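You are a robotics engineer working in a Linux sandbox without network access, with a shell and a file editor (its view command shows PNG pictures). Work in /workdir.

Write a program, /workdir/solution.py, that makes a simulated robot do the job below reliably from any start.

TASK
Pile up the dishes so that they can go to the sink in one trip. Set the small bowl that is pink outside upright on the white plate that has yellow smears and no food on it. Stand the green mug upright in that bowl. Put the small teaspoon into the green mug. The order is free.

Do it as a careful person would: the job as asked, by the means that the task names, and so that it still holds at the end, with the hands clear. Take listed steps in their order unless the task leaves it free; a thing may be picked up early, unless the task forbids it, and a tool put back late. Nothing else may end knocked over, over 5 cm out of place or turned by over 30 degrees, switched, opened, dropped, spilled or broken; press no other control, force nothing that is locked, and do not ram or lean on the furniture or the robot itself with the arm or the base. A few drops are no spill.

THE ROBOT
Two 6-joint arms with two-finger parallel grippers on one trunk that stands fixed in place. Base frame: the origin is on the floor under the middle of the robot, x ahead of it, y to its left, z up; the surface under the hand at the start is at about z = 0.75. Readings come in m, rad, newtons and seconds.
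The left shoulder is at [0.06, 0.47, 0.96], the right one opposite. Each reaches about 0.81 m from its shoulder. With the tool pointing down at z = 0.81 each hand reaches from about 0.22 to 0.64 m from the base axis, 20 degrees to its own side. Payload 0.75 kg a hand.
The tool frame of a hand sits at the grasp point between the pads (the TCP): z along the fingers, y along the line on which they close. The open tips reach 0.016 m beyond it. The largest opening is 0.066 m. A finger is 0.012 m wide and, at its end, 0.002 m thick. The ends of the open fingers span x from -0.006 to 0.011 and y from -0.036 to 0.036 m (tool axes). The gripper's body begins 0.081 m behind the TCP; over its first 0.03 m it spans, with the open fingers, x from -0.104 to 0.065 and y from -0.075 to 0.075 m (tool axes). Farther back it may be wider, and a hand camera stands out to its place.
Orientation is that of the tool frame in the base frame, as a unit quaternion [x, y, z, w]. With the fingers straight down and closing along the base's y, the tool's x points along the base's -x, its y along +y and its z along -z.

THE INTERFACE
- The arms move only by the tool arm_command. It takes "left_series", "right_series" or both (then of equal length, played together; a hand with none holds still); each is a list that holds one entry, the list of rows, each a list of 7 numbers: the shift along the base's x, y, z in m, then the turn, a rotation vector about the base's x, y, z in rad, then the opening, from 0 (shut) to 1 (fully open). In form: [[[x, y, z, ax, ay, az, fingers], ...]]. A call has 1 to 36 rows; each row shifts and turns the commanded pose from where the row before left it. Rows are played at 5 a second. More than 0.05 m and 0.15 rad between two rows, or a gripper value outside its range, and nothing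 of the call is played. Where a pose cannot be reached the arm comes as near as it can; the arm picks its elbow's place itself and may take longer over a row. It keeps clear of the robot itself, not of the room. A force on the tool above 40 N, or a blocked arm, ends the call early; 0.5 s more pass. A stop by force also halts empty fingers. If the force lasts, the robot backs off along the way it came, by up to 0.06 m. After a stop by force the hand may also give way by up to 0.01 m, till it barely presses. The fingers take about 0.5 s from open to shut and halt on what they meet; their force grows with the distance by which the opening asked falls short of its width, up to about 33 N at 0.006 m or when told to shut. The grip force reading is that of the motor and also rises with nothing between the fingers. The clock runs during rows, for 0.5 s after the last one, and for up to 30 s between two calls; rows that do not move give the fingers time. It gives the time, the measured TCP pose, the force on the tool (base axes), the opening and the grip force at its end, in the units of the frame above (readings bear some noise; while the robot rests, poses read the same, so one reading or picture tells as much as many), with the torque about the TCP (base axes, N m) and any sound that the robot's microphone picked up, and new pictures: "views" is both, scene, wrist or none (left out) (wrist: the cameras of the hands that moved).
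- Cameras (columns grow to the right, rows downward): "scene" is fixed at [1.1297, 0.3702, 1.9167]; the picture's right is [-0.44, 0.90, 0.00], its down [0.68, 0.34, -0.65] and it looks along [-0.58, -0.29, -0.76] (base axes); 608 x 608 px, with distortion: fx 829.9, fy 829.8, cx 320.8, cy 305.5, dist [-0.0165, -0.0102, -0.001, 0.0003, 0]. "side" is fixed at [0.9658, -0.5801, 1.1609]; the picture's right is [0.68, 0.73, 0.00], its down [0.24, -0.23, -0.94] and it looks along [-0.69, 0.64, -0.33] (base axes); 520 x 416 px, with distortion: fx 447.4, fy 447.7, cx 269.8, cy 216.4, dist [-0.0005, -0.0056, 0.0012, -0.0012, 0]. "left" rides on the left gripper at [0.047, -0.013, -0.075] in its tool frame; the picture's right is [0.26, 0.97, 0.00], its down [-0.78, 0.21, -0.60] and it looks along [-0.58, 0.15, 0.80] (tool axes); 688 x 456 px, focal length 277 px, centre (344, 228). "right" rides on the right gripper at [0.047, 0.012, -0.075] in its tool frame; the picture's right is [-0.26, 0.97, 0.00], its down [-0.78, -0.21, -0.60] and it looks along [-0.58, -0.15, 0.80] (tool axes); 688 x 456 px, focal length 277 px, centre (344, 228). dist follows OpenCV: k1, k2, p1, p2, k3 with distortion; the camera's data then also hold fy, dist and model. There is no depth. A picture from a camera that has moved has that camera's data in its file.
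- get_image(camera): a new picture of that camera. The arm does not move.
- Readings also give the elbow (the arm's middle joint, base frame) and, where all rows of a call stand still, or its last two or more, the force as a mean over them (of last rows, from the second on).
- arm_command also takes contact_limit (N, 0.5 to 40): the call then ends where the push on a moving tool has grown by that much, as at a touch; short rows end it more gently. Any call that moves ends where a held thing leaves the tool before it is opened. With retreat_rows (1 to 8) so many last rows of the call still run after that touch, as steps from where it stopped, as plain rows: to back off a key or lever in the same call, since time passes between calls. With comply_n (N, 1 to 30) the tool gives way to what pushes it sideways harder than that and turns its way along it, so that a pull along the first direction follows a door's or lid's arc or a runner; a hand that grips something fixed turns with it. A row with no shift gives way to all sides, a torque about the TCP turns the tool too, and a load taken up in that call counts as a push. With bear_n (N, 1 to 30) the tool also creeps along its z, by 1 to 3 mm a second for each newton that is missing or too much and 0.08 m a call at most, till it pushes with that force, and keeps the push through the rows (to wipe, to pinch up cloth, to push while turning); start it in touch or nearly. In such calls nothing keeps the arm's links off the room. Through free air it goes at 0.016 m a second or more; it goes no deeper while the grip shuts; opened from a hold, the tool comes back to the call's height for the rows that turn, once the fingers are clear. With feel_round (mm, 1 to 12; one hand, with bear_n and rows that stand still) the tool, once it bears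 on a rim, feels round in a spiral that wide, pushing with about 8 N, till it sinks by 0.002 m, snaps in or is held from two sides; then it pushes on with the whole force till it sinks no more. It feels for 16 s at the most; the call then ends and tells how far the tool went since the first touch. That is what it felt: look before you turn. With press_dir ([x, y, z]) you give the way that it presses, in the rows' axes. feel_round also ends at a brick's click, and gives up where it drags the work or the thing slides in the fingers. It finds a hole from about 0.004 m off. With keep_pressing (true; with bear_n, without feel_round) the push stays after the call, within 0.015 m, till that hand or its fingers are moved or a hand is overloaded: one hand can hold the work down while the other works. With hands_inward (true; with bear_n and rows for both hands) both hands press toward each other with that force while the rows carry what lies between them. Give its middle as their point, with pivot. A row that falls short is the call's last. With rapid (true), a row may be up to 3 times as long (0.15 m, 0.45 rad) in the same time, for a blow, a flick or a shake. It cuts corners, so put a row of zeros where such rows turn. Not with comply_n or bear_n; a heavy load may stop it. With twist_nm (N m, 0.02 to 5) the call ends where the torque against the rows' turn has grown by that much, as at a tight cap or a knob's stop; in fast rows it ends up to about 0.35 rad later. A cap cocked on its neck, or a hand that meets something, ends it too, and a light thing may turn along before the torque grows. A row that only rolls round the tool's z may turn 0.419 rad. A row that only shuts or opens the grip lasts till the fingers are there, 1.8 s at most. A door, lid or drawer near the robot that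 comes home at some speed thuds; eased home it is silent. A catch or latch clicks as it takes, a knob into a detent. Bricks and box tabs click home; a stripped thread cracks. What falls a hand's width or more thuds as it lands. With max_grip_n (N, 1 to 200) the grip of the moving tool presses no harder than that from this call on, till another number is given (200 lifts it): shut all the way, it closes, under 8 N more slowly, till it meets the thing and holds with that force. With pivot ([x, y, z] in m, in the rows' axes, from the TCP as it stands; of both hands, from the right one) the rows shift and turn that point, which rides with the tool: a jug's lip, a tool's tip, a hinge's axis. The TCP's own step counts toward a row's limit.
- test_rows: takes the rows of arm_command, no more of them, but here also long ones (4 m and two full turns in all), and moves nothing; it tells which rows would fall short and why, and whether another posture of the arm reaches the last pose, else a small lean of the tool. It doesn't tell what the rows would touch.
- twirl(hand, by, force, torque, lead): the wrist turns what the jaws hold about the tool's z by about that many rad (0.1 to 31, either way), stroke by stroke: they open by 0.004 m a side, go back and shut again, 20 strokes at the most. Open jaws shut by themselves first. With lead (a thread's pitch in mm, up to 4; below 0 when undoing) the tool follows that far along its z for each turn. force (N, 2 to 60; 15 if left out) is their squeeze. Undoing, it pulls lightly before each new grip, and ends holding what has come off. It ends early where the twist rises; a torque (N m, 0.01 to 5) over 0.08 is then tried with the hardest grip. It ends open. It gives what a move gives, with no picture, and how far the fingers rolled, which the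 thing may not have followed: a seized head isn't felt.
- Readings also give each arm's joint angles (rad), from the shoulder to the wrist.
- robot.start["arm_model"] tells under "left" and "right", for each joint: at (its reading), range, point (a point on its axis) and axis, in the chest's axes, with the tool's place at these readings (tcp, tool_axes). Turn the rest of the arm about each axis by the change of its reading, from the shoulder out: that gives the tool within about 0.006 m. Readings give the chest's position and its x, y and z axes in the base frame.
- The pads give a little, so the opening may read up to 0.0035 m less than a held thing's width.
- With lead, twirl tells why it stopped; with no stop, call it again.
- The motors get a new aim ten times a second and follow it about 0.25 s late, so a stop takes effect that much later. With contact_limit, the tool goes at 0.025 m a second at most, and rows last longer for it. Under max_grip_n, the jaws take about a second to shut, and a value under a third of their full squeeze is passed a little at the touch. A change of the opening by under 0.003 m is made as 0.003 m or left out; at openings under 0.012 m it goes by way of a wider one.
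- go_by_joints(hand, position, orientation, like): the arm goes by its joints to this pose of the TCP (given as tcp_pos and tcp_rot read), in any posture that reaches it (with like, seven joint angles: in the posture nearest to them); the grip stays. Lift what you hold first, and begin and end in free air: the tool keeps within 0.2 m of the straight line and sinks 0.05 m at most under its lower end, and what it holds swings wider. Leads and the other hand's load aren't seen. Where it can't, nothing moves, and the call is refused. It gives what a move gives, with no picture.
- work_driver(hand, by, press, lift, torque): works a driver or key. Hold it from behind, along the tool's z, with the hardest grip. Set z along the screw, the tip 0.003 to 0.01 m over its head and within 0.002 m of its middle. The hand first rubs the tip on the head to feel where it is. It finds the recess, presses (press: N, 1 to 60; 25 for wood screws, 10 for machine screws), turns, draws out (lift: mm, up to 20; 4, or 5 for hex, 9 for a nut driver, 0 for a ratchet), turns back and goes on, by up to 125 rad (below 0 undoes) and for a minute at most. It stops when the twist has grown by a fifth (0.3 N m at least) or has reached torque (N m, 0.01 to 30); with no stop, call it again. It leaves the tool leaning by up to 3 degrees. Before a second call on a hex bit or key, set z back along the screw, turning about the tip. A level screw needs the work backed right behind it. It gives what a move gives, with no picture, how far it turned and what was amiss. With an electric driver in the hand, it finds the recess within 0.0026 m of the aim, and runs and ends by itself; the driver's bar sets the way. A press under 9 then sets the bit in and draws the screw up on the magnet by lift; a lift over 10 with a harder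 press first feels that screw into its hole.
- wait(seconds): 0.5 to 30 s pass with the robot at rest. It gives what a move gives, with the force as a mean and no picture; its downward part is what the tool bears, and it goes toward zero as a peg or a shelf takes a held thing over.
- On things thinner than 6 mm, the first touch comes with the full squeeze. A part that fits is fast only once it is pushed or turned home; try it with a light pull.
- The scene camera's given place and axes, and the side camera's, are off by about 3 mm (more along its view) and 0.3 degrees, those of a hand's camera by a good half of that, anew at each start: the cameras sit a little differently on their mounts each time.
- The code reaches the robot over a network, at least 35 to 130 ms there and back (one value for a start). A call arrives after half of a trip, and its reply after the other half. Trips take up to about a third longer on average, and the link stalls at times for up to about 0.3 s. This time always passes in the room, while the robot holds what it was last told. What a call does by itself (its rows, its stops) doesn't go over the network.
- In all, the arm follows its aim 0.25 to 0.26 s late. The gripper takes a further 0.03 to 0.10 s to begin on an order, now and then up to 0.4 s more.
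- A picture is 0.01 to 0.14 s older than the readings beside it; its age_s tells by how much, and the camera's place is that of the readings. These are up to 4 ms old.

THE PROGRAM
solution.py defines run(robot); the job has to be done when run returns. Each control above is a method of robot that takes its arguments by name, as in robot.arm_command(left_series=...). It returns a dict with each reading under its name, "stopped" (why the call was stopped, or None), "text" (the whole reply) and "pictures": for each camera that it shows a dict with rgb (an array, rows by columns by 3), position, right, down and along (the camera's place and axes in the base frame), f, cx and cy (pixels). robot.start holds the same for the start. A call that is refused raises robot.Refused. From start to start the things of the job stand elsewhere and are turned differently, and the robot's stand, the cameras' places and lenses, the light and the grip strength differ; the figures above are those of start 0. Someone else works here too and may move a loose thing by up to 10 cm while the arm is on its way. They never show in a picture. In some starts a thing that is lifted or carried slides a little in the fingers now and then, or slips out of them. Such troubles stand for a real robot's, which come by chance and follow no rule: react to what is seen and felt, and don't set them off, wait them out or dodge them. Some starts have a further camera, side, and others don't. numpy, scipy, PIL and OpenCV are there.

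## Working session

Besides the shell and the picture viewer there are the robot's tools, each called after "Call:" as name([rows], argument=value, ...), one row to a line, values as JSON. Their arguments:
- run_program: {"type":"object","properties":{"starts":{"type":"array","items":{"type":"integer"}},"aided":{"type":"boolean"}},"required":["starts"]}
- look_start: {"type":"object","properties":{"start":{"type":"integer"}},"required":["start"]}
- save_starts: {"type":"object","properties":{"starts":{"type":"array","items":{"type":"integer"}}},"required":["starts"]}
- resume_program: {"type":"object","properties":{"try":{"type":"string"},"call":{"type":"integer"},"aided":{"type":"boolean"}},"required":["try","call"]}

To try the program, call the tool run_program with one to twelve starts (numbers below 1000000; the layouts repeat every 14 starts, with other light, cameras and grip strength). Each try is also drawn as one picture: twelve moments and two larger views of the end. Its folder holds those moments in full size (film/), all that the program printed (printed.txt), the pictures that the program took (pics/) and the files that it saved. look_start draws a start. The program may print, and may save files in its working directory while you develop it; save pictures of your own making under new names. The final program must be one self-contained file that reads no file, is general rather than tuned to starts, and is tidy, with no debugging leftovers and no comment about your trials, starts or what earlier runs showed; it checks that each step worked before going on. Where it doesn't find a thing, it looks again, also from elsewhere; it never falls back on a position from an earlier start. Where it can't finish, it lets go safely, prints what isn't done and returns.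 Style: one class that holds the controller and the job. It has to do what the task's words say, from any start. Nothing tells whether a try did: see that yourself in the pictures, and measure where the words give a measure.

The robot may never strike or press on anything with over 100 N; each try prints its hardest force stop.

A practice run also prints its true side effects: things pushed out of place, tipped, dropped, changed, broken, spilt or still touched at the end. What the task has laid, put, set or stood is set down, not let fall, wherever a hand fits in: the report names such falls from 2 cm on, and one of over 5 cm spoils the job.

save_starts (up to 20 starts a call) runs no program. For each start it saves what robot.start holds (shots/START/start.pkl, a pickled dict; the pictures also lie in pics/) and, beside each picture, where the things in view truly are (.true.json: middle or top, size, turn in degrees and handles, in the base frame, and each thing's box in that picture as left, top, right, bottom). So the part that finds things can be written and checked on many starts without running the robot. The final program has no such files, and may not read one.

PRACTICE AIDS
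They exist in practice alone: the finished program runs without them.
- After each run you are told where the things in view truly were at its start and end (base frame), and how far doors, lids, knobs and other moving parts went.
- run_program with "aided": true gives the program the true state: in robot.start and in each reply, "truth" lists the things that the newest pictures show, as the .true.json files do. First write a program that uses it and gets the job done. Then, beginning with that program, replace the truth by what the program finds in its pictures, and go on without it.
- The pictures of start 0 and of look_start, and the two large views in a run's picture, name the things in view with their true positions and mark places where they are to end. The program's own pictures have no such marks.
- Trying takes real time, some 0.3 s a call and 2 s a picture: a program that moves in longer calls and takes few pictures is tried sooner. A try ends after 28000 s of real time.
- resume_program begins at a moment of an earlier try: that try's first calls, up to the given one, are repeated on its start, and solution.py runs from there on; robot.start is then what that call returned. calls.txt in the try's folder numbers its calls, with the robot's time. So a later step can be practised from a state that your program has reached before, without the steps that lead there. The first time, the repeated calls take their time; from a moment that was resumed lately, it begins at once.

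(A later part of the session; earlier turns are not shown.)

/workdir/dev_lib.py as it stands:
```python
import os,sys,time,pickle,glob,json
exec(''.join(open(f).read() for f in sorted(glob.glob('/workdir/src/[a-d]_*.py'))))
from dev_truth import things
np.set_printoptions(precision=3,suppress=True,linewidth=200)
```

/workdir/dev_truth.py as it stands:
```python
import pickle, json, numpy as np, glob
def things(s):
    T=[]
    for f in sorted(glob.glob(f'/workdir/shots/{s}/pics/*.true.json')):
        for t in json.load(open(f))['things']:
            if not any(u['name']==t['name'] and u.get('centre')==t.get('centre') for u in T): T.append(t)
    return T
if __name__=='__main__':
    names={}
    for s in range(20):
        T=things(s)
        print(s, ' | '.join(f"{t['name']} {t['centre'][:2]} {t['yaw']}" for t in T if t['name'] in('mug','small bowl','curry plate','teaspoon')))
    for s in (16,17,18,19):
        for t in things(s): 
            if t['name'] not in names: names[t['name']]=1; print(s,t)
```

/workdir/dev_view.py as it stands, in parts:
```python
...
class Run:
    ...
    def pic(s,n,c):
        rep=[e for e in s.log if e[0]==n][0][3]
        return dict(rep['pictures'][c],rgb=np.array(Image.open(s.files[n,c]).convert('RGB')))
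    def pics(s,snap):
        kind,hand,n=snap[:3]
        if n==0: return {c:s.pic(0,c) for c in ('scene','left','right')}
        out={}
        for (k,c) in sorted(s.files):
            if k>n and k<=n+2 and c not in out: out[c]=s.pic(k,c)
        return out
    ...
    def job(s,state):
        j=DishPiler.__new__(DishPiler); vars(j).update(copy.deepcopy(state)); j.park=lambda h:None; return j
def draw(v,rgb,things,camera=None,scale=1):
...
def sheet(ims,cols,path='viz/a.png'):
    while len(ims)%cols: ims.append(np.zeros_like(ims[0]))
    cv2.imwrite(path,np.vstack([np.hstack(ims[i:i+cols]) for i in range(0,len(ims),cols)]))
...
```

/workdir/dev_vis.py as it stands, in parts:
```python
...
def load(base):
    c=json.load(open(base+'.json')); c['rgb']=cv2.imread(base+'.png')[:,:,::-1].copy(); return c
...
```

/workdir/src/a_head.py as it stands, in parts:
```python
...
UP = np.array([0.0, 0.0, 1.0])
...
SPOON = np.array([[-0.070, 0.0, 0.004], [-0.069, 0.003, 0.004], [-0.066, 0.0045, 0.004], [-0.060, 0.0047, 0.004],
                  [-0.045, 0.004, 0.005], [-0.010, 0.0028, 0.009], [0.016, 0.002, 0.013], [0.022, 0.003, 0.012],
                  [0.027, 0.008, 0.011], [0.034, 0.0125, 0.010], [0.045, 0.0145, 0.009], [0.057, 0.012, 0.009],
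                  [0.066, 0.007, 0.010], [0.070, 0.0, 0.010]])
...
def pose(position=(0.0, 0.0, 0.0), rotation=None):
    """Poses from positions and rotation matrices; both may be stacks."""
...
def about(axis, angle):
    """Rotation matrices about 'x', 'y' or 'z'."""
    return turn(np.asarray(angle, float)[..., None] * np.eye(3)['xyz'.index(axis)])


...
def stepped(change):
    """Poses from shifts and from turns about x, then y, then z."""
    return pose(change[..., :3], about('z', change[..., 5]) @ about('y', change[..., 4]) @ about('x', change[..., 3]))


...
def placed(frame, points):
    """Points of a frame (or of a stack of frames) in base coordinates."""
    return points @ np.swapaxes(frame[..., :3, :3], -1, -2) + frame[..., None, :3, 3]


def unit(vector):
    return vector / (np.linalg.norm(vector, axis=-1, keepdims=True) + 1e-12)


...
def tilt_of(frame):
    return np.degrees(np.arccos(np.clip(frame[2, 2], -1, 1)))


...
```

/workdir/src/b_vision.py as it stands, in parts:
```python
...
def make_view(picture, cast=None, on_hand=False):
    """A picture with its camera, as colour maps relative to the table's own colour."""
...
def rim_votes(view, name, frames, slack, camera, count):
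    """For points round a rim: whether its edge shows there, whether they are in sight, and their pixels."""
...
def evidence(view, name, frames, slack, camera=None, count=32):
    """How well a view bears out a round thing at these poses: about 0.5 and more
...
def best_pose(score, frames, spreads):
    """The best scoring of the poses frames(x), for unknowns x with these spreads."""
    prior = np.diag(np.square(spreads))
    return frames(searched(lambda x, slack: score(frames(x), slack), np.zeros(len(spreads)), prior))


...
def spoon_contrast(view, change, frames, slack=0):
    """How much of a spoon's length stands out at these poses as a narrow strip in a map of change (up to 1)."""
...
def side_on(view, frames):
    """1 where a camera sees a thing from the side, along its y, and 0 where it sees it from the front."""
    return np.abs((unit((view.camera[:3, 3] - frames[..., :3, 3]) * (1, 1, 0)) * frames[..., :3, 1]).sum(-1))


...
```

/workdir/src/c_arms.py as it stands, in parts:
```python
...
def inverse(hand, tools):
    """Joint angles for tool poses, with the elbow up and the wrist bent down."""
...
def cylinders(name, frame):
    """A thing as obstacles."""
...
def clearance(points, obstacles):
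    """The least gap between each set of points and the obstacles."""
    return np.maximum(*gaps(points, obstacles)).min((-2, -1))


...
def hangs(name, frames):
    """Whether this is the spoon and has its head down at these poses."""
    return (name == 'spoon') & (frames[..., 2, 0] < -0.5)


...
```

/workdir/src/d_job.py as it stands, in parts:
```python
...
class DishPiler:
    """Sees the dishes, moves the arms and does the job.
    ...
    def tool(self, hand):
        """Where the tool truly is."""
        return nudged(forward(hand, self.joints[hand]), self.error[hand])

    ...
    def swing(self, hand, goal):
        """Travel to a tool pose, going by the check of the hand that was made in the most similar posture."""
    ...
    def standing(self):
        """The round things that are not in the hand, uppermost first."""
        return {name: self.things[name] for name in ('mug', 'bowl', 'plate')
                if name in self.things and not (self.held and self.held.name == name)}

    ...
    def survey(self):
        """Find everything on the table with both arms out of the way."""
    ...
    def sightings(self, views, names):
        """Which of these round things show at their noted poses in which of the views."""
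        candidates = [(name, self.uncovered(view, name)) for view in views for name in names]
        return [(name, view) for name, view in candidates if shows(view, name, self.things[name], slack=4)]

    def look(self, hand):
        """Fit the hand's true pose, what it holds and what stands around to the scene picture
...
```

View /workdir/viz/a.png

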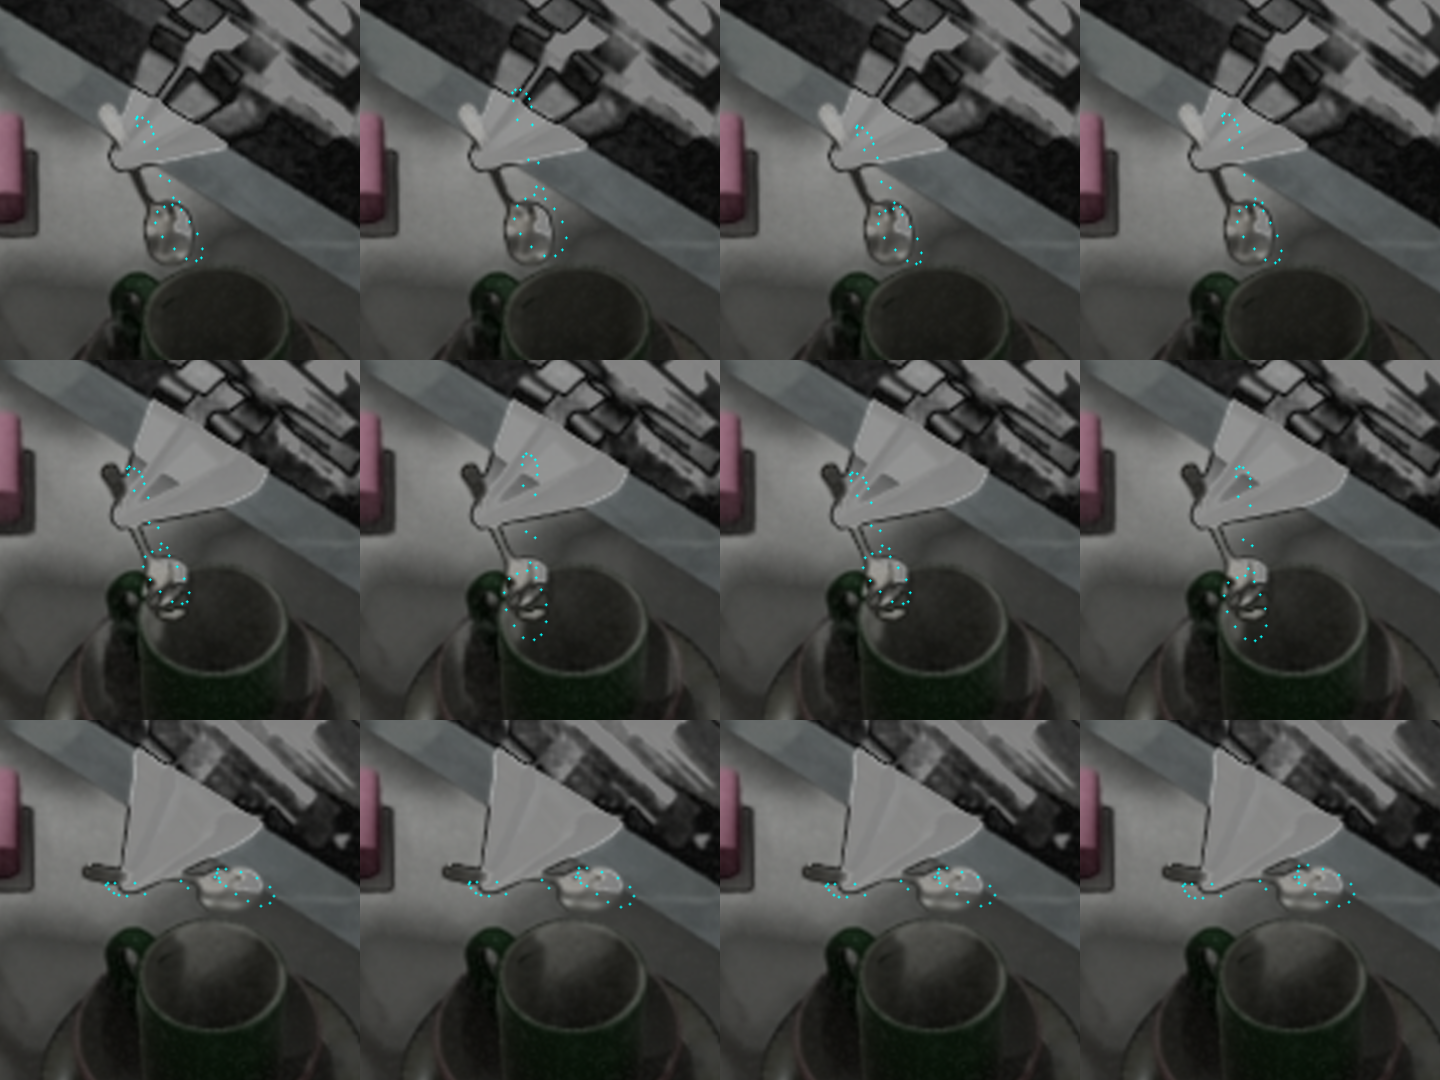

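```bash
cd /workdir && cat > dev_sw3.py <<'E'
from dev_view import *
from multiprocessing import Pool
def one(f):
    out=[]
    try: R=Run(f[5:-8]+'/'[:0])
    except Exception as e: return out
    back=None; taken=None; hid=None
    for s in R.looks:
        if s[0]=='survey':
            back=s; taken=None; continue
        st=s[4]
        if not(st['held'] and st['held'].name=='spoon'): continue
        h=st['held']
        if taken is None: taken=h.pose
        j=R.job(st); tool=j.tool(h.hand); fr=tool@h.pose; t=s[5].get('spoon')
        if not hangs('spoon',fr) or back is None or not t or 'handles' not in t: continue
        if clearance(placed(fr, SPOON[-1:]), np.concatenate([cylinders(n,x) for n,x in j.things.items() if n!='spoon']))<=0.005: continue
        try:
            bp=[R.pic(k,c) for (k,c) in sorted(R.files) if c=='scene' and k>back[2]][0]; vp=R.pics(s)['scene']
        except Exception: continue
        out.append(dict(run=f[5:-8],n=s[2],gap=st['gap'][h.hand],tool=tool,taken=taken,pose=h.pose,truth=t,back=bp,view=vp))
    return out
if __name__=='__main__':
    fs=sorted(glob.glob('runs/02[5-9]*/log.pkl')+glob.glob('runs/0[3-6]*/log.pkl'))
    with Pool(2) as p: D=sum(p.map(one,fs),[])
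    pickle.dump(D,open('/tmp/swing.pkl','wb')); print(len(D))
    for d in D:
        t=d['truth']; dirn=unit(np.array(t['centre'])-t['handles'][0]); fr=d['tool']@d['taken']
        d['err']=np.degrees(np.arccos(np.clip(dirn@fr[:3,0],-1,1)))
    print(np.histogram([d['err'] for d in D],[0,5,10,15,20,30,45,60,180])[0])
    for d in D:
        if d['err']>15: print(d['run'],d['n'],'%.4f %.0f'%(d['gap'],d['err']),end=' | ')
E
python dev_sw3.py
```

```text
218
[118  59  34   1   6   0   0   0]
025_start96 97 0.0014 22 | 025_start96 100 0.0014 22 | 030_start124 89 0.0012 27 | 030_start124 93 0.0012 26 | 031_start113 118 0.0076 20 | 031_start113 121 0.0076 23 | 044_start100 140 0.0015 15 | 
```

```bash
cd /workdir && cat > dev_sw4.py <<'E'
from dev_view import *
from multiprocessing import Pool
D=pickle.load(open('/tmp/swing.pkl','rb'))
def one(i):
    d=D[i]; back=make_view(d['back']); view=make_view(d['view'],back.cast); tool=d['tool']; guess=tool@d['taken']
    t=d['truth']; dirn=unit(np.array(t['centre'])-t['handles'][0])
    true=np.degrees(np.arctan2(np.cross(guess[:3,0],dirn)@guess[:3,1],guess[:3,0]@dirn))
    change = np.abs(view.maps['dark'] - back.maps['dark']).clip(0, 0.3)
    along = (placed(tool, 0.012 * UP[None])[0] - guess[:3, 3]) @ guess[:3, 0]
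    pinch = pose((along, 0.0, np.interp(along, SPOON[:, 0], SPOON[:, 2])))
    def fit(swing,roll):
        spreads = np.array([0.005, 0.004, 0.004, 0.15, swing, 0.03])
        most = 2.5 * spreads
        tail=pose(rotation=about('x',roll)@about('y',0.11*abs(np.sin(roll))))@np.linalg.inv(pinch)
        frame = best_pose(lambda frames, slack: spoon_contrast(view, change, frames, (slack - 1) // 2),
                          lambda x: guess @ pinch @ stepped(np.clip(x, -most, most)) @ tail, spreads)
        return float(spoon_contrast(view, change, frame)),np.degrees(np.arctan2(np.cross(guess[:3,0],frame[:3,0])@guess[:3,1],guess[:3,0]@frame[:3,0])),1000*np.linalg.norm(placed(frame,0.007*UP[None])[0]-t['centre'])
    r=[fit(0.03,0),fit(0.25,0)]
    if d['gap']<0.0035: r+=[max(fit(s,a) for a in (-np.pi/2,np.pi/2)) for s in (0.03,0.25)]
    else: r+=r
    return (d['run'],d['n'],d['gap'],side_on(view,tool),true,1000*np.linalg.norm(placed(guess,0.007*UP[None])[0]-t['centre']),r)
if __name__=='__main__':
    with Pool(2) as p: O=p.map(one,range(len(D)))
    pickle.dump(O,open('/tmp/swing2.pkl','wb'))
    for o in O:
        r=o[6]
        if abs(o[4])>15 or r[1][0]-r[0][0]>0.1 or r[3][0]-r[2][0]>0.1: print(o[0],o[1],'g%.4f side %.2f true %.0f off %.0f'%o[2:6],' | '.join('%.2f %.0f° %.0fmm'%x for x in r))
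    E=np.array([[x[0] for x in o[6]] for o in O if o[2]<0.0035]); print('edge',len(E),np.percentile(E,[10,50,90],axis=0))
    E=np.array([[x[0] for x in o[6]] for o in O if o[2]>=0.0035]); print('flat',len(E),np.percentile(E,[10,50,90],axis=0))
    print('off',np.percentile([o[5] for o in O],[10,50,90,99]))
E
time python dev_sw4.py
```

```text
025_start100 134 g0.0070 side 0.58 true -1 off 5 0.19 1° 7mm | 0.34 30° 17mm | 0.19 1° 7mm | 0.34 30° 17mm
025_start100 137 g0.0070 side 0.52 true -1 off 14 0.35 -2° 12mm | 0.48 -35° 24mm | 0.35 -2° 12mm | 0.48 -35° 24mm
025_start100 141 g0.0070 side 0.52 true -2 off 13 0.38 -3° 11mm | 0.52 -35° 28mm | 0.38 -3° 11mm | 0.52 -35° 28mm
025_start96 97 g0.0014 side 0.94 true 20 off 26 0.07 -1° 27mm | 0.59 17° 14mm | 0.42 5° 28mm | 0.73 16° 20mm
025_start96 100 g0.0014 side 0.97 true 20 off 25 0.28 4° 19mm | 0.49 23° 12mm | 0.59 6° 22mm | 0.73 17° 14mm
028_start110 123 g0.0014 side 0.95 true -5 off 11 0.55 -4° 11mm | 0.70 -11° 12mm | 0.84 -4° 10mm | 0.89 -9° 8mm
028_start110 127 g0.0014 side 0.94 true -7 off 10 0.54 -4° 6mm | 0.77 -12° 14mm | 0.84 -5° 8mm | 0.89 -10° 9mm
028_start110 131 g0.0014 side 1.00 true -3 off 9 0.41 -3° 6mm | 0.52 -1° 11mm | 0.81 -5° 14mm | 0.85 -8° 10mm
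030_start119 99 g0.0015 side 0.78 true -2 off 6 0.58 2° 14mm | 0.77 22° 14mm | 0.64 2° 5mm | 0.71 16° 9mm
030_start122 93 g0.0021 side 0.67 true 7 off 3 0.33 0° 10mm | 0.35 17° 12mm | 0.21 -3° 9mm | 0.33 22° 20mm
030_start124 89 g0.0012 side 0.65 true 25 off 26 0.22 4° 22mm | 0.71 21° 12mm | 0.66 4° 22mm | 0.72 15° 15mm
030_start124 93 g0.0012 side 0.71 true 25 off 28 0.42 4° 21mm | 0.83 24° 11mm | 0.69 3° 25mm | 0.77 20° 14mm
031_start113 118 g0.0076 side 0.99 true 20 off 20 -0.07 3° 15mm | 0.88 19° 7mm | -0.07 3° 15mm | 0.88 19° 7mm
031_start113 121 g0.0076 side 0.98 true 22 off 20 0.25 4° 15mm | 0.86 20° 6mm | 0.25 4° 15mm | 0.86 20° 6mm
044_start119 98 g0.0015 side 0.64 true -5 off 5 0.27 -4° 5mm | 0.45 -36° 17mm | 0.40 -5° 5mm | 0.43 -10° 5mm
045_start217 92 g0.0022 side 0.63 true -4 off 11 0.50 -3° 10mm | 0.68 -18° 13mm | 0.67 -3° 7mm | 0.74 -17° 10mm
045_start217 95 g0.0022 side 0.64 true -5 off 10 0.54 -3° 13mm | 0.67 -12° 15mm | 0.58 -4° 8mm | 0.73 -18° 11mm
046_start226 178 g0.0015 side 0.77 true -6 off 10 0.39 -4° 6mm | 0.54 -13° 9mm | 0.50 -5° 7mm | 0.57 -9° 5mm
047_start96 103 g0.0014 side 0.94 true -2 off 7 0.56 -4° 11mm | 0.69 -12° 8mm | 0.76 -4° 9mm | 0.82 -9° 8mm
049_start241 132 g0.0014 side 0.87 true 4 off 14 0.51 4° 5mm | 0.64 9° 14mm | 0.64 5° 9mm | 0.65 10° 14mm
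061_start133 115 g0.0014 side 0.77 true -4 off 11 0.60 -1° 13mm | 0.71 -9° 14mm | 0.77 -2° 7mm | 0.80 -4° 7mm
edge 79 [[0.326 0.349 0.413 0.427]
 [0.52  0.582 0.665 0.718]
 [0.789 0.842 0.9   0.902]]
flat 139 [[0.333 0.339 0.333 0.339]
 [0.696 0.715 0.696 0.715]
 [0.851 0.858 0.851 0.858]]
off [ 4.271  8.27  14.866 27.227]
real	0m17.930s
user	0m31.896s
sys	0m2.407s
```

```bash
cd /workdir && cat > dev_sw5.py <<'E'
exec(open('dev_sw2.py').read().split('back=')[0])
for n in (86,88,98,104,111,114,117,132,138,144,160,164,170,195,197,205,218,223,227,230):
    t=make_view(pic(n,'right')).camera@np.linalg.inv(M); print(n,t[:3,3],'tilt %.0f'%(180-tilt_of(t)),inverse('right',t).round(2))
E
python dev_sw5.py; grep -h "^[0-9]* land" runs/0[4-6]*/printed.txt | wc -l; grep -c "does not go down" runs/0[3-6]*/printed.txt | grep -v ":0"
```

```text
86 [ 0.56  -0.092  0.854] tilt 27 [ 0.66  0.78  1.12 -0.05  0.77  0.1 ]
88 [ 0.573 -0.084  0.797] tilt 27 [0.64 0.92 1.05 0.02 0.69 0.01]
98 [ 0.563 -0.08   0.772] tilt 27 [ 0.67  0.95  1.09 -0.05  0.63  0.08]
104 [ 0.567 -0.077  0.8  ] tilt 28 [ 0.67  0.91  1.08 -0.06  0.66  0.09]
111 [ 0.504 -0.173  0.796] tilt 27 [ 0.42  0.87  1.16  0.5   1.21 -1.87]
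114 [ 0.508 -0.177  0.774] tilt 22 [ 0.44  0.89  1.18  0.42  1.13 -1.85]
117 [ 0.51  -0.181  0.77 ] tilt 21 [ 0.43  0.9   1.18  0.42  1.12 -1.86]
132 [ 0.515 -0.176  0.804] tilt 22 [ 0.44  0.84  1.16  0.42  1.17 -1.84]
138 [ 0.573 -0.086  0.773] tilt 29 [ 0.69  0.96  1.08 -0.27  0.64  0.22]
144 [ 0.572 -0.086  0.772] tilt 29 [ 0.69  0.96  1.09 -0.27  0.63  0.22]
160 [ 0.58  -0.079  0.8  ] tilt 32 [ 0.7   0.93  1.06 -0.29  0.64  0.22]
164 [ 0.57  -0.083  0.774] tilt 29 [ 0.7   0.95  1.09 -0.27  0.63  0.22]
170 [ 0.573 -0.085  0.773] tilt 29 [ 0.69  0.96  1.08 -0.27  0.63  0.22]
195 [ 0.578 -0.101  0.828] tilt 28 [ 0.67  0.86  1.08 -0.23  0.74  0.26]
197 [ 0.593 -0.069  0.786] tilt 29 [ 0.69  1.05  0.84 -0.2   0.77  0.2 ]
205 [ 0.608 -0.069  0.775] tilt 32 [ 0.67  1.09  0.83 -0.21  0.69  0.21]
218 [ 0.583 -0.075  0.774] tilt 26 [ 0.69  1.04  0.89 -0.2   0.78  0.17]
223 [ 0.583 -0.073  0.797] tilt 27 [ 0.69  1.01  0.88 -0.19  0.82  0.16]
227 [ 0.559 -0.227  0.801] tilt 30 [ 0.63  0.79  1.32 -0.63  0.94  1.5 ]
230 [ 0.558 -0.226  0.796] tilt 30 [ 0.63  0.79  1.34 -0.64  0.91  1.51]
335
runs/061_start214/printed.txt:1
runs/063_start256/printed.txt:1
```

```bash
cd /workdir && python - <<'E'
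import cv2,numpy as np
D='runs/063_start256/pics/'
cv2.imwrite('viz/a.png',np.hstack([cv2.imread(D+f) for f in('111_right.png','117_right.png')]))
E
cat > dev_z1.py <<'E'
from dev_lib import *
# change of the hand's z estimate in looks with the spoon held, against truth of the spoon's height
rows=[]
for f in sorted(glob.glob('runs/0[4-6]*/log.pkl')):
    log,snaps=pickle.load(open(f,'rb'))
    for s in snaps:
        if s[0]=='look' and s[4]['held'] and s[4]['held'].name=='spoon' and s[5].get('spoon'):
            h=s[1]; d=s[4]['error'][h]-s[3]['error'][h]; fr=s[4]['things']['spoon']
            e=placed(fr,0.007*UP[None])[0]-s[5]['spoon']['centre']
            rows.append((f[5:-8],s[2],d,e,hangs('spoon',fr)))
print(len(rows))
for r in rows:
    if np.linalg.norm(r[2][:3])>0.006: print(r[0],r[1],'change',(1000*r[2][:3]).round(),np.degrees(r[2][3:]).round(1),'err after',(1000*r[3]).round(),r[4])
E
python dev_z1.py
```

```text
356
040_start207 117 change [6. 1. 2.] [ 1.3  0.8 -3.3] err after [-2. -5.  0.] False
044_start100 101 change [-1. -4.  5.] [1.  0.7 0.9] err after [-2. 11.  3.] False
045_start210 91 change [-4. -3. -9.] [-0.8 -2.   2. ] err after [-1. -2. -9.] False
046_start226 107 change [ 2.  1. -6.] [ 0.5 -0.3 -0.2] err after [ 5. -1.  1.] False
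046_start227 135 change [ 1. -3. -8.] [-0.3  0.5 -0.1] err after [-10.  10.  -9.] True
046_start228 138 change [ 7. -6. -1.] [-2.1 -2.2  0.4] err after [ 1. -0.  2.] True
046_start230 100 change [ 7.  5. -2.] [ 2.7 -0.8 -2.8] err after [-5.  7. -8.] False
046_start231 95 change [-9.  4. -2.] [-0.5 -2.  -1. ] err after [-8.  8. 10.] True
049_start241 129 change [7. 5. 4.] [ 3.6 -4.3  0.9] err after [ 2. 13.  7.] True
059_start132 132 change [ 8.  2. -5.] [ 3.5  2.  -2.2] err after [ -2.   1. -14.] False
061_start213 162 change [-4. -4. -3.] [ 3.5  1.9 -2.7] err after [ 1. -7. -6.] False
061_start213 202 change [ 2. -6.  0.] [-2.3  0.1  0.3] err after [12. -5.  2.] True
061_start216 135 change [ 7. -3.  6.] [ 0.  -0.5 -1.2] err after [1. 4. 3.] False
```

View /workdir/viz/a.png

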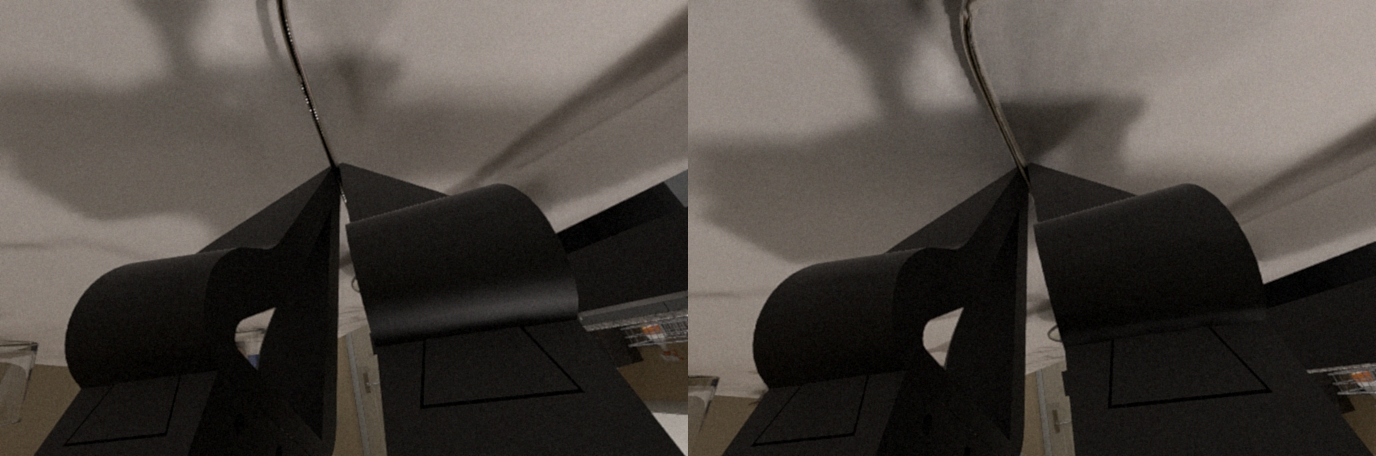

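```bash
cd /workdir && cat > dev_z2.py <<'E'
exec(open('dev_sw2.py').read().split('back=')[0])
class R: pass
r=R(); r.start=pickle.load(open('shots/4/start.pkl','rb'))
cur={'scene':pic(83,'scene')}
r.get_image=lambda camera: {'pictures':cur}
j=DishPiler(r); j.park=lambda h:None; j.jugs=np.zeros((0,4)); j.survey()
import copy
ims=[]
for n in (104,111,114,117,227):
  for k in range(4):
    jj=copy.copy(j); jj.things=dict(j.things); jj.error=dict(j.error); jj.doubt=dict(j.doubt); jj.checked_at=dict(j.checked_at); jj.joints=dict(j.joints); jj.checks=copy.deepcopy(j.checks)
    cur.update(scene=pic(n-1,'scene'),right=pic(n,'right'))
    jj.joints['right']=inverse('right',make_view(cur['right']).camera@np.linalg.inv(M))
    jj.error['right']=jj.error['right']+np.random.default_rng(k).normal(size=6)*([0.004]*3+[0.02]*3)
    jj.held=SimpleNamespace(hand='right',name='spoon',pose=np.eye(4))
    e0=jj.error['right']; seen=jj.look('right'); d=jj.error['right']-e0
    ws=[(nm,round(float(evidence(v,nm,jj.things[nm],4,count=80)),2),round(float(rim_votes(v,nm,jj.things[nm],4,v.camera,120)[1].mean()),2)) for nm,v in jj.sightings([seen.wrist],list(jj.standing()))]
    print(n,(1000*d[:3]).round(),np.degrees(d[3:]).round(1),ws)
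    if n==111: ims.append(draw(seen.wrist,cur['right']['rgb'],jj.standing()))
sheet(ims,2)
E
python dev_z2.py; sed -n '/^def rim_votes/,/^def peaks/p' src/b_vision.py
```

```text
104 [0. 0. 0.] [0. 0. 0.] []
104 [0. 0. 0.] [0. 0. 0.] []
104 [0. 0. 0.] [0. 0. 0.] []
104 [0. 0. 0.] [0. 0. 0.] []
111 [-6.  8. 24.] [ 3.8  3.3 -0.4] []
111 [0. 0. 0.] [0. 0. 0.] []
111 [0. 0. 0.] [0. 0. 0.] []
111 [0. 0. 0.] [0. 0. 0.] []
114 [0. 0. 0.] [0. 0. 0.] []
114 [0. 0. 0.] [0. 0. 0.] []
114 [0. 0. 0.] [0. 0. 0.] []
114 [0. 0. 0.] [0. 0. 0.] []
117 [0. 0. 0.] [0. 0. 0.] []
117 [0. 0. 0.] [0. 0. 0.] []
117 [0. 0. 0.] [0. 0. 0.] []
117 [0. 0. 0.] [0. 0. 0.] []
227 [0. 0. 0.] [0. 0. 0.] []
227 [0. 0. 0.] [0. 0. 0.] []
227 [0. 0. 0.] [0. 0. 0.] []
227 [0. 0. 0.] [0. 0. 0.] []
def rim_votes(view, name, frames, slack, camera, count):
    """For points round a rim: whether its edge shows there, whether they are in sight, and their pixels."""
    shape = ROUND[name]
    pixels = project(view, placed(frames, rim_points(name, count)), camera)
    normals, index = outward(pixels), pixel_index(view, pixels)
    direction = np.round(np.arctan2(normals[..., 1], normals[..., 0]) * 8 / np.pi).astype(np.intp) % 16
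    layers = edge_votes(view, shape.colour, slack)
    votes = layers[(direction, *index)]
    if name == 'cup':
        votes = np.maximum(votes, layers[((direction + 8) % 16, *index)])
    return votes / 255, view.open_to[shape.colour][index], pixels


def evidence(view, name, frames, slack, camera=None, count=32):
    """How well a view bears out a round thing at these poses: about 0.5 and more
    where it is, 0 where it is out of sight, below 0 where it is not."""
    shape = ROUND[name]
    camera = view.camera if camera is None else camera
    frames = frames @ end_for_end(name, frames, camera)
    open_to = view.open_to[shape.colour]
    eye = np.einsum('...ji,...j->...i', frames[..., :3, :3], camera[..., :3, 3] - frames[..., :3, 3])
    sees_inside = np.clip(unit(eye - shape.rim * UP)[..., 2] / 0.25, 0, 1)
    votes, in_sight, _ = rim_votes(view, name, frames, slack, camera, count)
    score = sees_inside * (in_sight * (votes - 0.3)).mean(-1)
    if shape.wall is None:
        return score

    painted = view.painted[shape.colour]
    index = pixel_index(view, project(view, placed(frames, rim_points(name, 12) * (0.8, 0.8, 1)), camera))
    score = score - sees_inside * painted[index].mean(-1)
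    points, normals = wall_points(name, count // 2)
    facing = np.maximum((unit(eye[..., None, :] - points) * normals).sum(-1) - 0.2, 0)
    index = pixel_index(view, project(view, placed(frames, points), camera))
    agreed = (facing * open_to[index] * (2 * painted[index] - 1)).sum(-1)
    return score + 0.6 * agreed / (facing.sum(-1) + 0.01 * len(points))


def outline(view, name, frame, camera, count=96):
    """Points of a thing that show as edges, and the way in which its colour rises there."""
    shape, flip = ROUND[name], end_for_end(name, frame, camera)
    frame, points = frame @ flip, rim_points(name, count)
    normals = outward(project(view, placed(frame, points), camera))
    sees_inside = (camera[:3, 3] - frame[:3, 3]) @ frame[:3, 2] > shape.rim
    if not sees_inside:
        points, normals = points[:0], normals[:0]
    if shape.wall is None:
        return points, normals
    wall = wall_points(name, 60)[0]
    pixels = np.clip(project(view, placed(frame, wall), camera), -1e4, 1e4).astype(np.float32)
    hull = cv2.convexHull(pixels, returnPoints=False)[:, 0]
    points, normals = [points], [normals]
    for first, second in zip(hull, np.roll(hull, -1)):
        along = pixels[second] - pixels[first]
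        if not sees_inside or min(wall[first, 2], wall[second, 2]) < shape.wall[-1, 0]:
            pieces = int(np.linalg.norm(wall[second] - wall[first]) / 0.004) + 1
            points.append(wall[first] + (np.arange(pieces)[:, None] + 0.5) / pieces * (wall[second] - wall[first]))
            normals.append(np.tile(unit(np.array([-along[1], along[0]])), (pieces, 1)))
    return placed(flip, np.concatenate(points)), np.concatenate(normals)


def edge_offsets(view, colour, pixels, normals, reach):
    """How far along the normals the real edges lie, in pixels, with weights."""
    steps = np.arange(-reach - 1, reach + 1.01, 0.25)
    line = np.clip(pixels[:, None] + steps[:, None] * normals[:, None], -9, 9999)
    profile = map_coordinates(view.maps[colour], [line[..., 1], line[..., 0]], order=1)
    rise, steps = profile[:, 8:] - profile[:, :-8], steps[4:-4]
    best = (np.minimum(rise, 0.1) * np.exp(-0.5 * (steps / reach) ** 2) + rise).argmax(1)
    each = np.arange(len(pixels))
    usable = view.open_to[colour][pixel_index(view, line[each, best + 4])] & (best > 0) & (best < len(steps) - 1)
    return steps[best], usable * np.clip((rise[each, best] - 0.015) / 0.05, 0, 1)


def fit_outlines(sightings, start, information, reaches=(7, 5, 4, 3, 2, 2)):
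    """Robust least squares on the things' edges; gives the unknowns and their covariance.

    sightings(x) lists (view, name, thing's pose, camera's pose) for the unknowns
    x, which have a prior of zero with the given information matrix.
    """
    x = np.array(start, float)
    for reach in reaches:
        seen = sightings(x)
        outlines = [outline(*sighting) for sighting in seen]

        def drawn(changed):
            return [project(view, placed(frame, points), camera)
                    for (view, _, frame, camera), (points, _) in zip(changed, outlines)]

        pixels = drawn(seen)
        found = [edge_offsets(view, ROUND[name].colour, at, normals, reach)
                 for (view, name, _, _), at, (_, normals) in zip(seen, pixels, outlines)]
        offsets, weights = (np.concatenate(part) for part in zip(*found))
        pixels, normals = np.concatenate(pixels), np.concatenate([normals for _, normals in outlines])
        slopes = np.array([((np.concatenate(drawn(sightings(x + change))) - pixels) * normals).sum(1) / 1e-5
                           for change in 1e-5 * np.eye(len(x))]).T * (weights > 0)[:, None]
        step = np.zeros(len(x))
        for spread in np.array([1.0, 0.8, 0.6, 0.6, 0.6]) * reach:
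            trust = 0.15 * weights / (1 + ((offsets - slopes @ step) / spread) ** 2) ** 2
            total = slopes.T @ (slopes * trust[:, None]) + information
            step = np.linalg.solve(total, slopes.T @ (trust * offsets) - information @ x)
        x += step
    return x, np.linalg.inv(total)


def peaks(frames, scores, least, distance, most=6):
```

```bash
cd /workdir && cat > dev_z3.py <<'E'
exec(open('dev_z2.py').read().split('ims=[]')[0])
old=DishPiler.sightings
ims=[]
def sg(self,views,names):
    out=old(self,views,names)
    for nm,v in out:
        if v.on_hand:
            votes,ins,pix=rim_votes(v,nm,self.things[nm],4,v.camera,120); L=ins*np.linalg.norm(np.roll(pix,1,0)-pix,axis=1).clip(0,30)
            print('  wrist sees',nm,'len %.0f of %.0f'%(L@votes,L.sum()),'ev %.2f'%evidence(v,nm,self.things[nm],4,count=80),ins.mean())
            ims.append(draw(v,cur['right']['rgb'],self.standing()))
    return out
DishPiler.sightings=sg
for n in (111,):
  for k in range(1):
    jj=copy.copy(j); jj.things=dict(j.things); jj.error=dict(j.error); jj.doubt=dict(j.doubt); jj.checked_at=dict(j.checked_at); jj.joints=dict(j.joints); jj.checks=copy.deepcopy(j.checks)
    cur.update(scene=pic(n-1,'scene'),right=pic(n,'right'))
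    jj.joints['right']=inverse('right',make_view(cur['right']).camera@np.linalg.inv(M))
    jj.error['right']=jj.error['right']+np.random.default_rng(k).normal(size=6)*([0.004]*3+[0.02]*3)
    jj.held=SimpleNamespace(hand='right',name='spoon',pose=np.eye(4))
    e0=jj.error['right']; seen=jj.look('right'); d=jj.error['right']-e0
    print(n,(1000*d[:3]).round(),np.degrees(d[3:]).round(1))
    ims.append(draw(seen.wrist,cur['right']['rgb'],jj.standing()))
sheet(ims,2)
E
python dev_z3.py
```

```text
111 [0. 0. 0.] [0. 0. 0.]
```

View /workdir/viz/a.png

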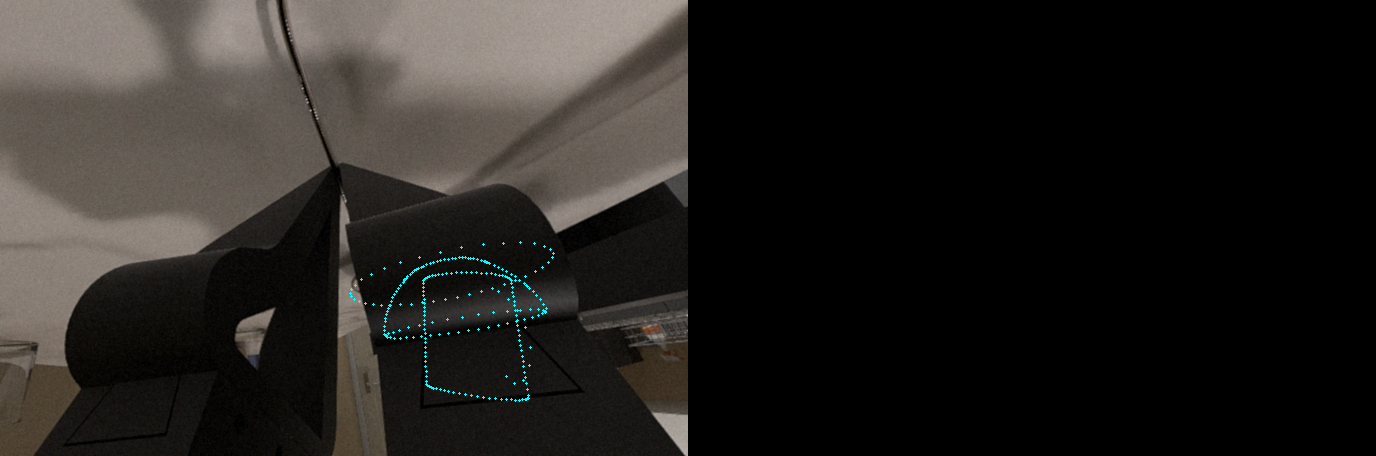

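```bash
cd /workdir && ls && wc -l src/*.py && cat build.sh && diff -r src bak/src_063 && echo same
```

```text
bak
build.sh
chk.sh
dev_b1.py
dev_c1.py
dev_e1.py
dev_end.py
dev_eq.py
dev_f1.py
dev_f2.py
dev_f3.py
dev_f4.py
dev_g1.py
dev_g2.py
dev_g3.py
dev_g4.py
dev_g5.py
dev_g6.py
dev_g7.py
dev_h1.py
dev_h2.py
dev_h3.py
dev_h4.py
dev_h5.py
dev_h6.py
dev_j1.py
dev_j2.py
dev_j3.py
dev_j4.py
dev_j5.py
dev_j6.py
dev_j7.py
dev_j8.py
dev_k1.py
dev_k2.py
dev_k3.py
dev_k4.py
dev_k5.py
dev_k6.py
dev_k7.py
dev_k8.py
dev_kin.py
dev_lib.py
dev_log.py
dev_m1.py
dev_m10.py
dev_m2.py
dev_m3.py
dev_m4.py
dev_m5.py
dev_m6.py
dev_m7.py
dev_m8.py
dev_m9.py
dev_n1.py
dev_n2.py
dev_n3.py
dev_p1.py
dev_p2.py
dev_p3.py
dev_p4.py
dev_p5.py
dev_p6.py
dev_p7.py
dev_plan.py
dev_plan2.py
dev_plan3.py
dev_plan4.py
dev_plan5.py
dev_plan6.py
dev_q1.py
dev_r1.py
dev_r2.py
dev_s1.py
dev_s2.py
dev_s3.py
dev_s4.py
dev_s5.py
dev_s6.py
dev_s7.py
dev_s8.py
dev_s9.py
dev_sheet.py
dev_show.py
dev_sw.py
dev_sw2.py
dev_sw3.py
dev_sw4.py
dev_sw5.py
dev_t1.py
dev_t2.py
dev_truth.py
dev_u1.py
dev_u2.py
dev_u3.py
dev_v1.py
dev_v2.py
dev_v3.py
dev_v4.py
dev_v5.py
dev_v6.py
dev_v7.py
dev_view.py
dev_vis.py
dev_w.py
dev_w1.py
dev_w2.py
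dev_w3.py
dev_x1.py
dev_x2.py
dev_y1.py
dev_y2.py
dev_y3.py
dev_y4.py
dev_z1.py
dev_z2.py
dev_z3.py
edit.py
mkexp.py
pics
runs
shots
show.sh
slips.sh
solution.py
src
start0
viz
   151 src/a_head.py
   578 src/b_vision.py
   238 src/c_arms.py
   884 src/d_job.py
    10 src/y_exp.py
   118 src/z_dev.py
  1979 total
#!/bin/sh
cd /workdir
case "$1" in
final) cat src/[a-d]_*.py > solution.py;;
exp) cat src/[a-d]_*.py src/z_dev.py src/y_exp.py > solution.py;;
*) cat src/[a-d]_*.py src/z_dev.py > solution.py;;
esac
python -c "import ast;ast.parse(open('solution.py').read())" && wc -l solution.py
same
```

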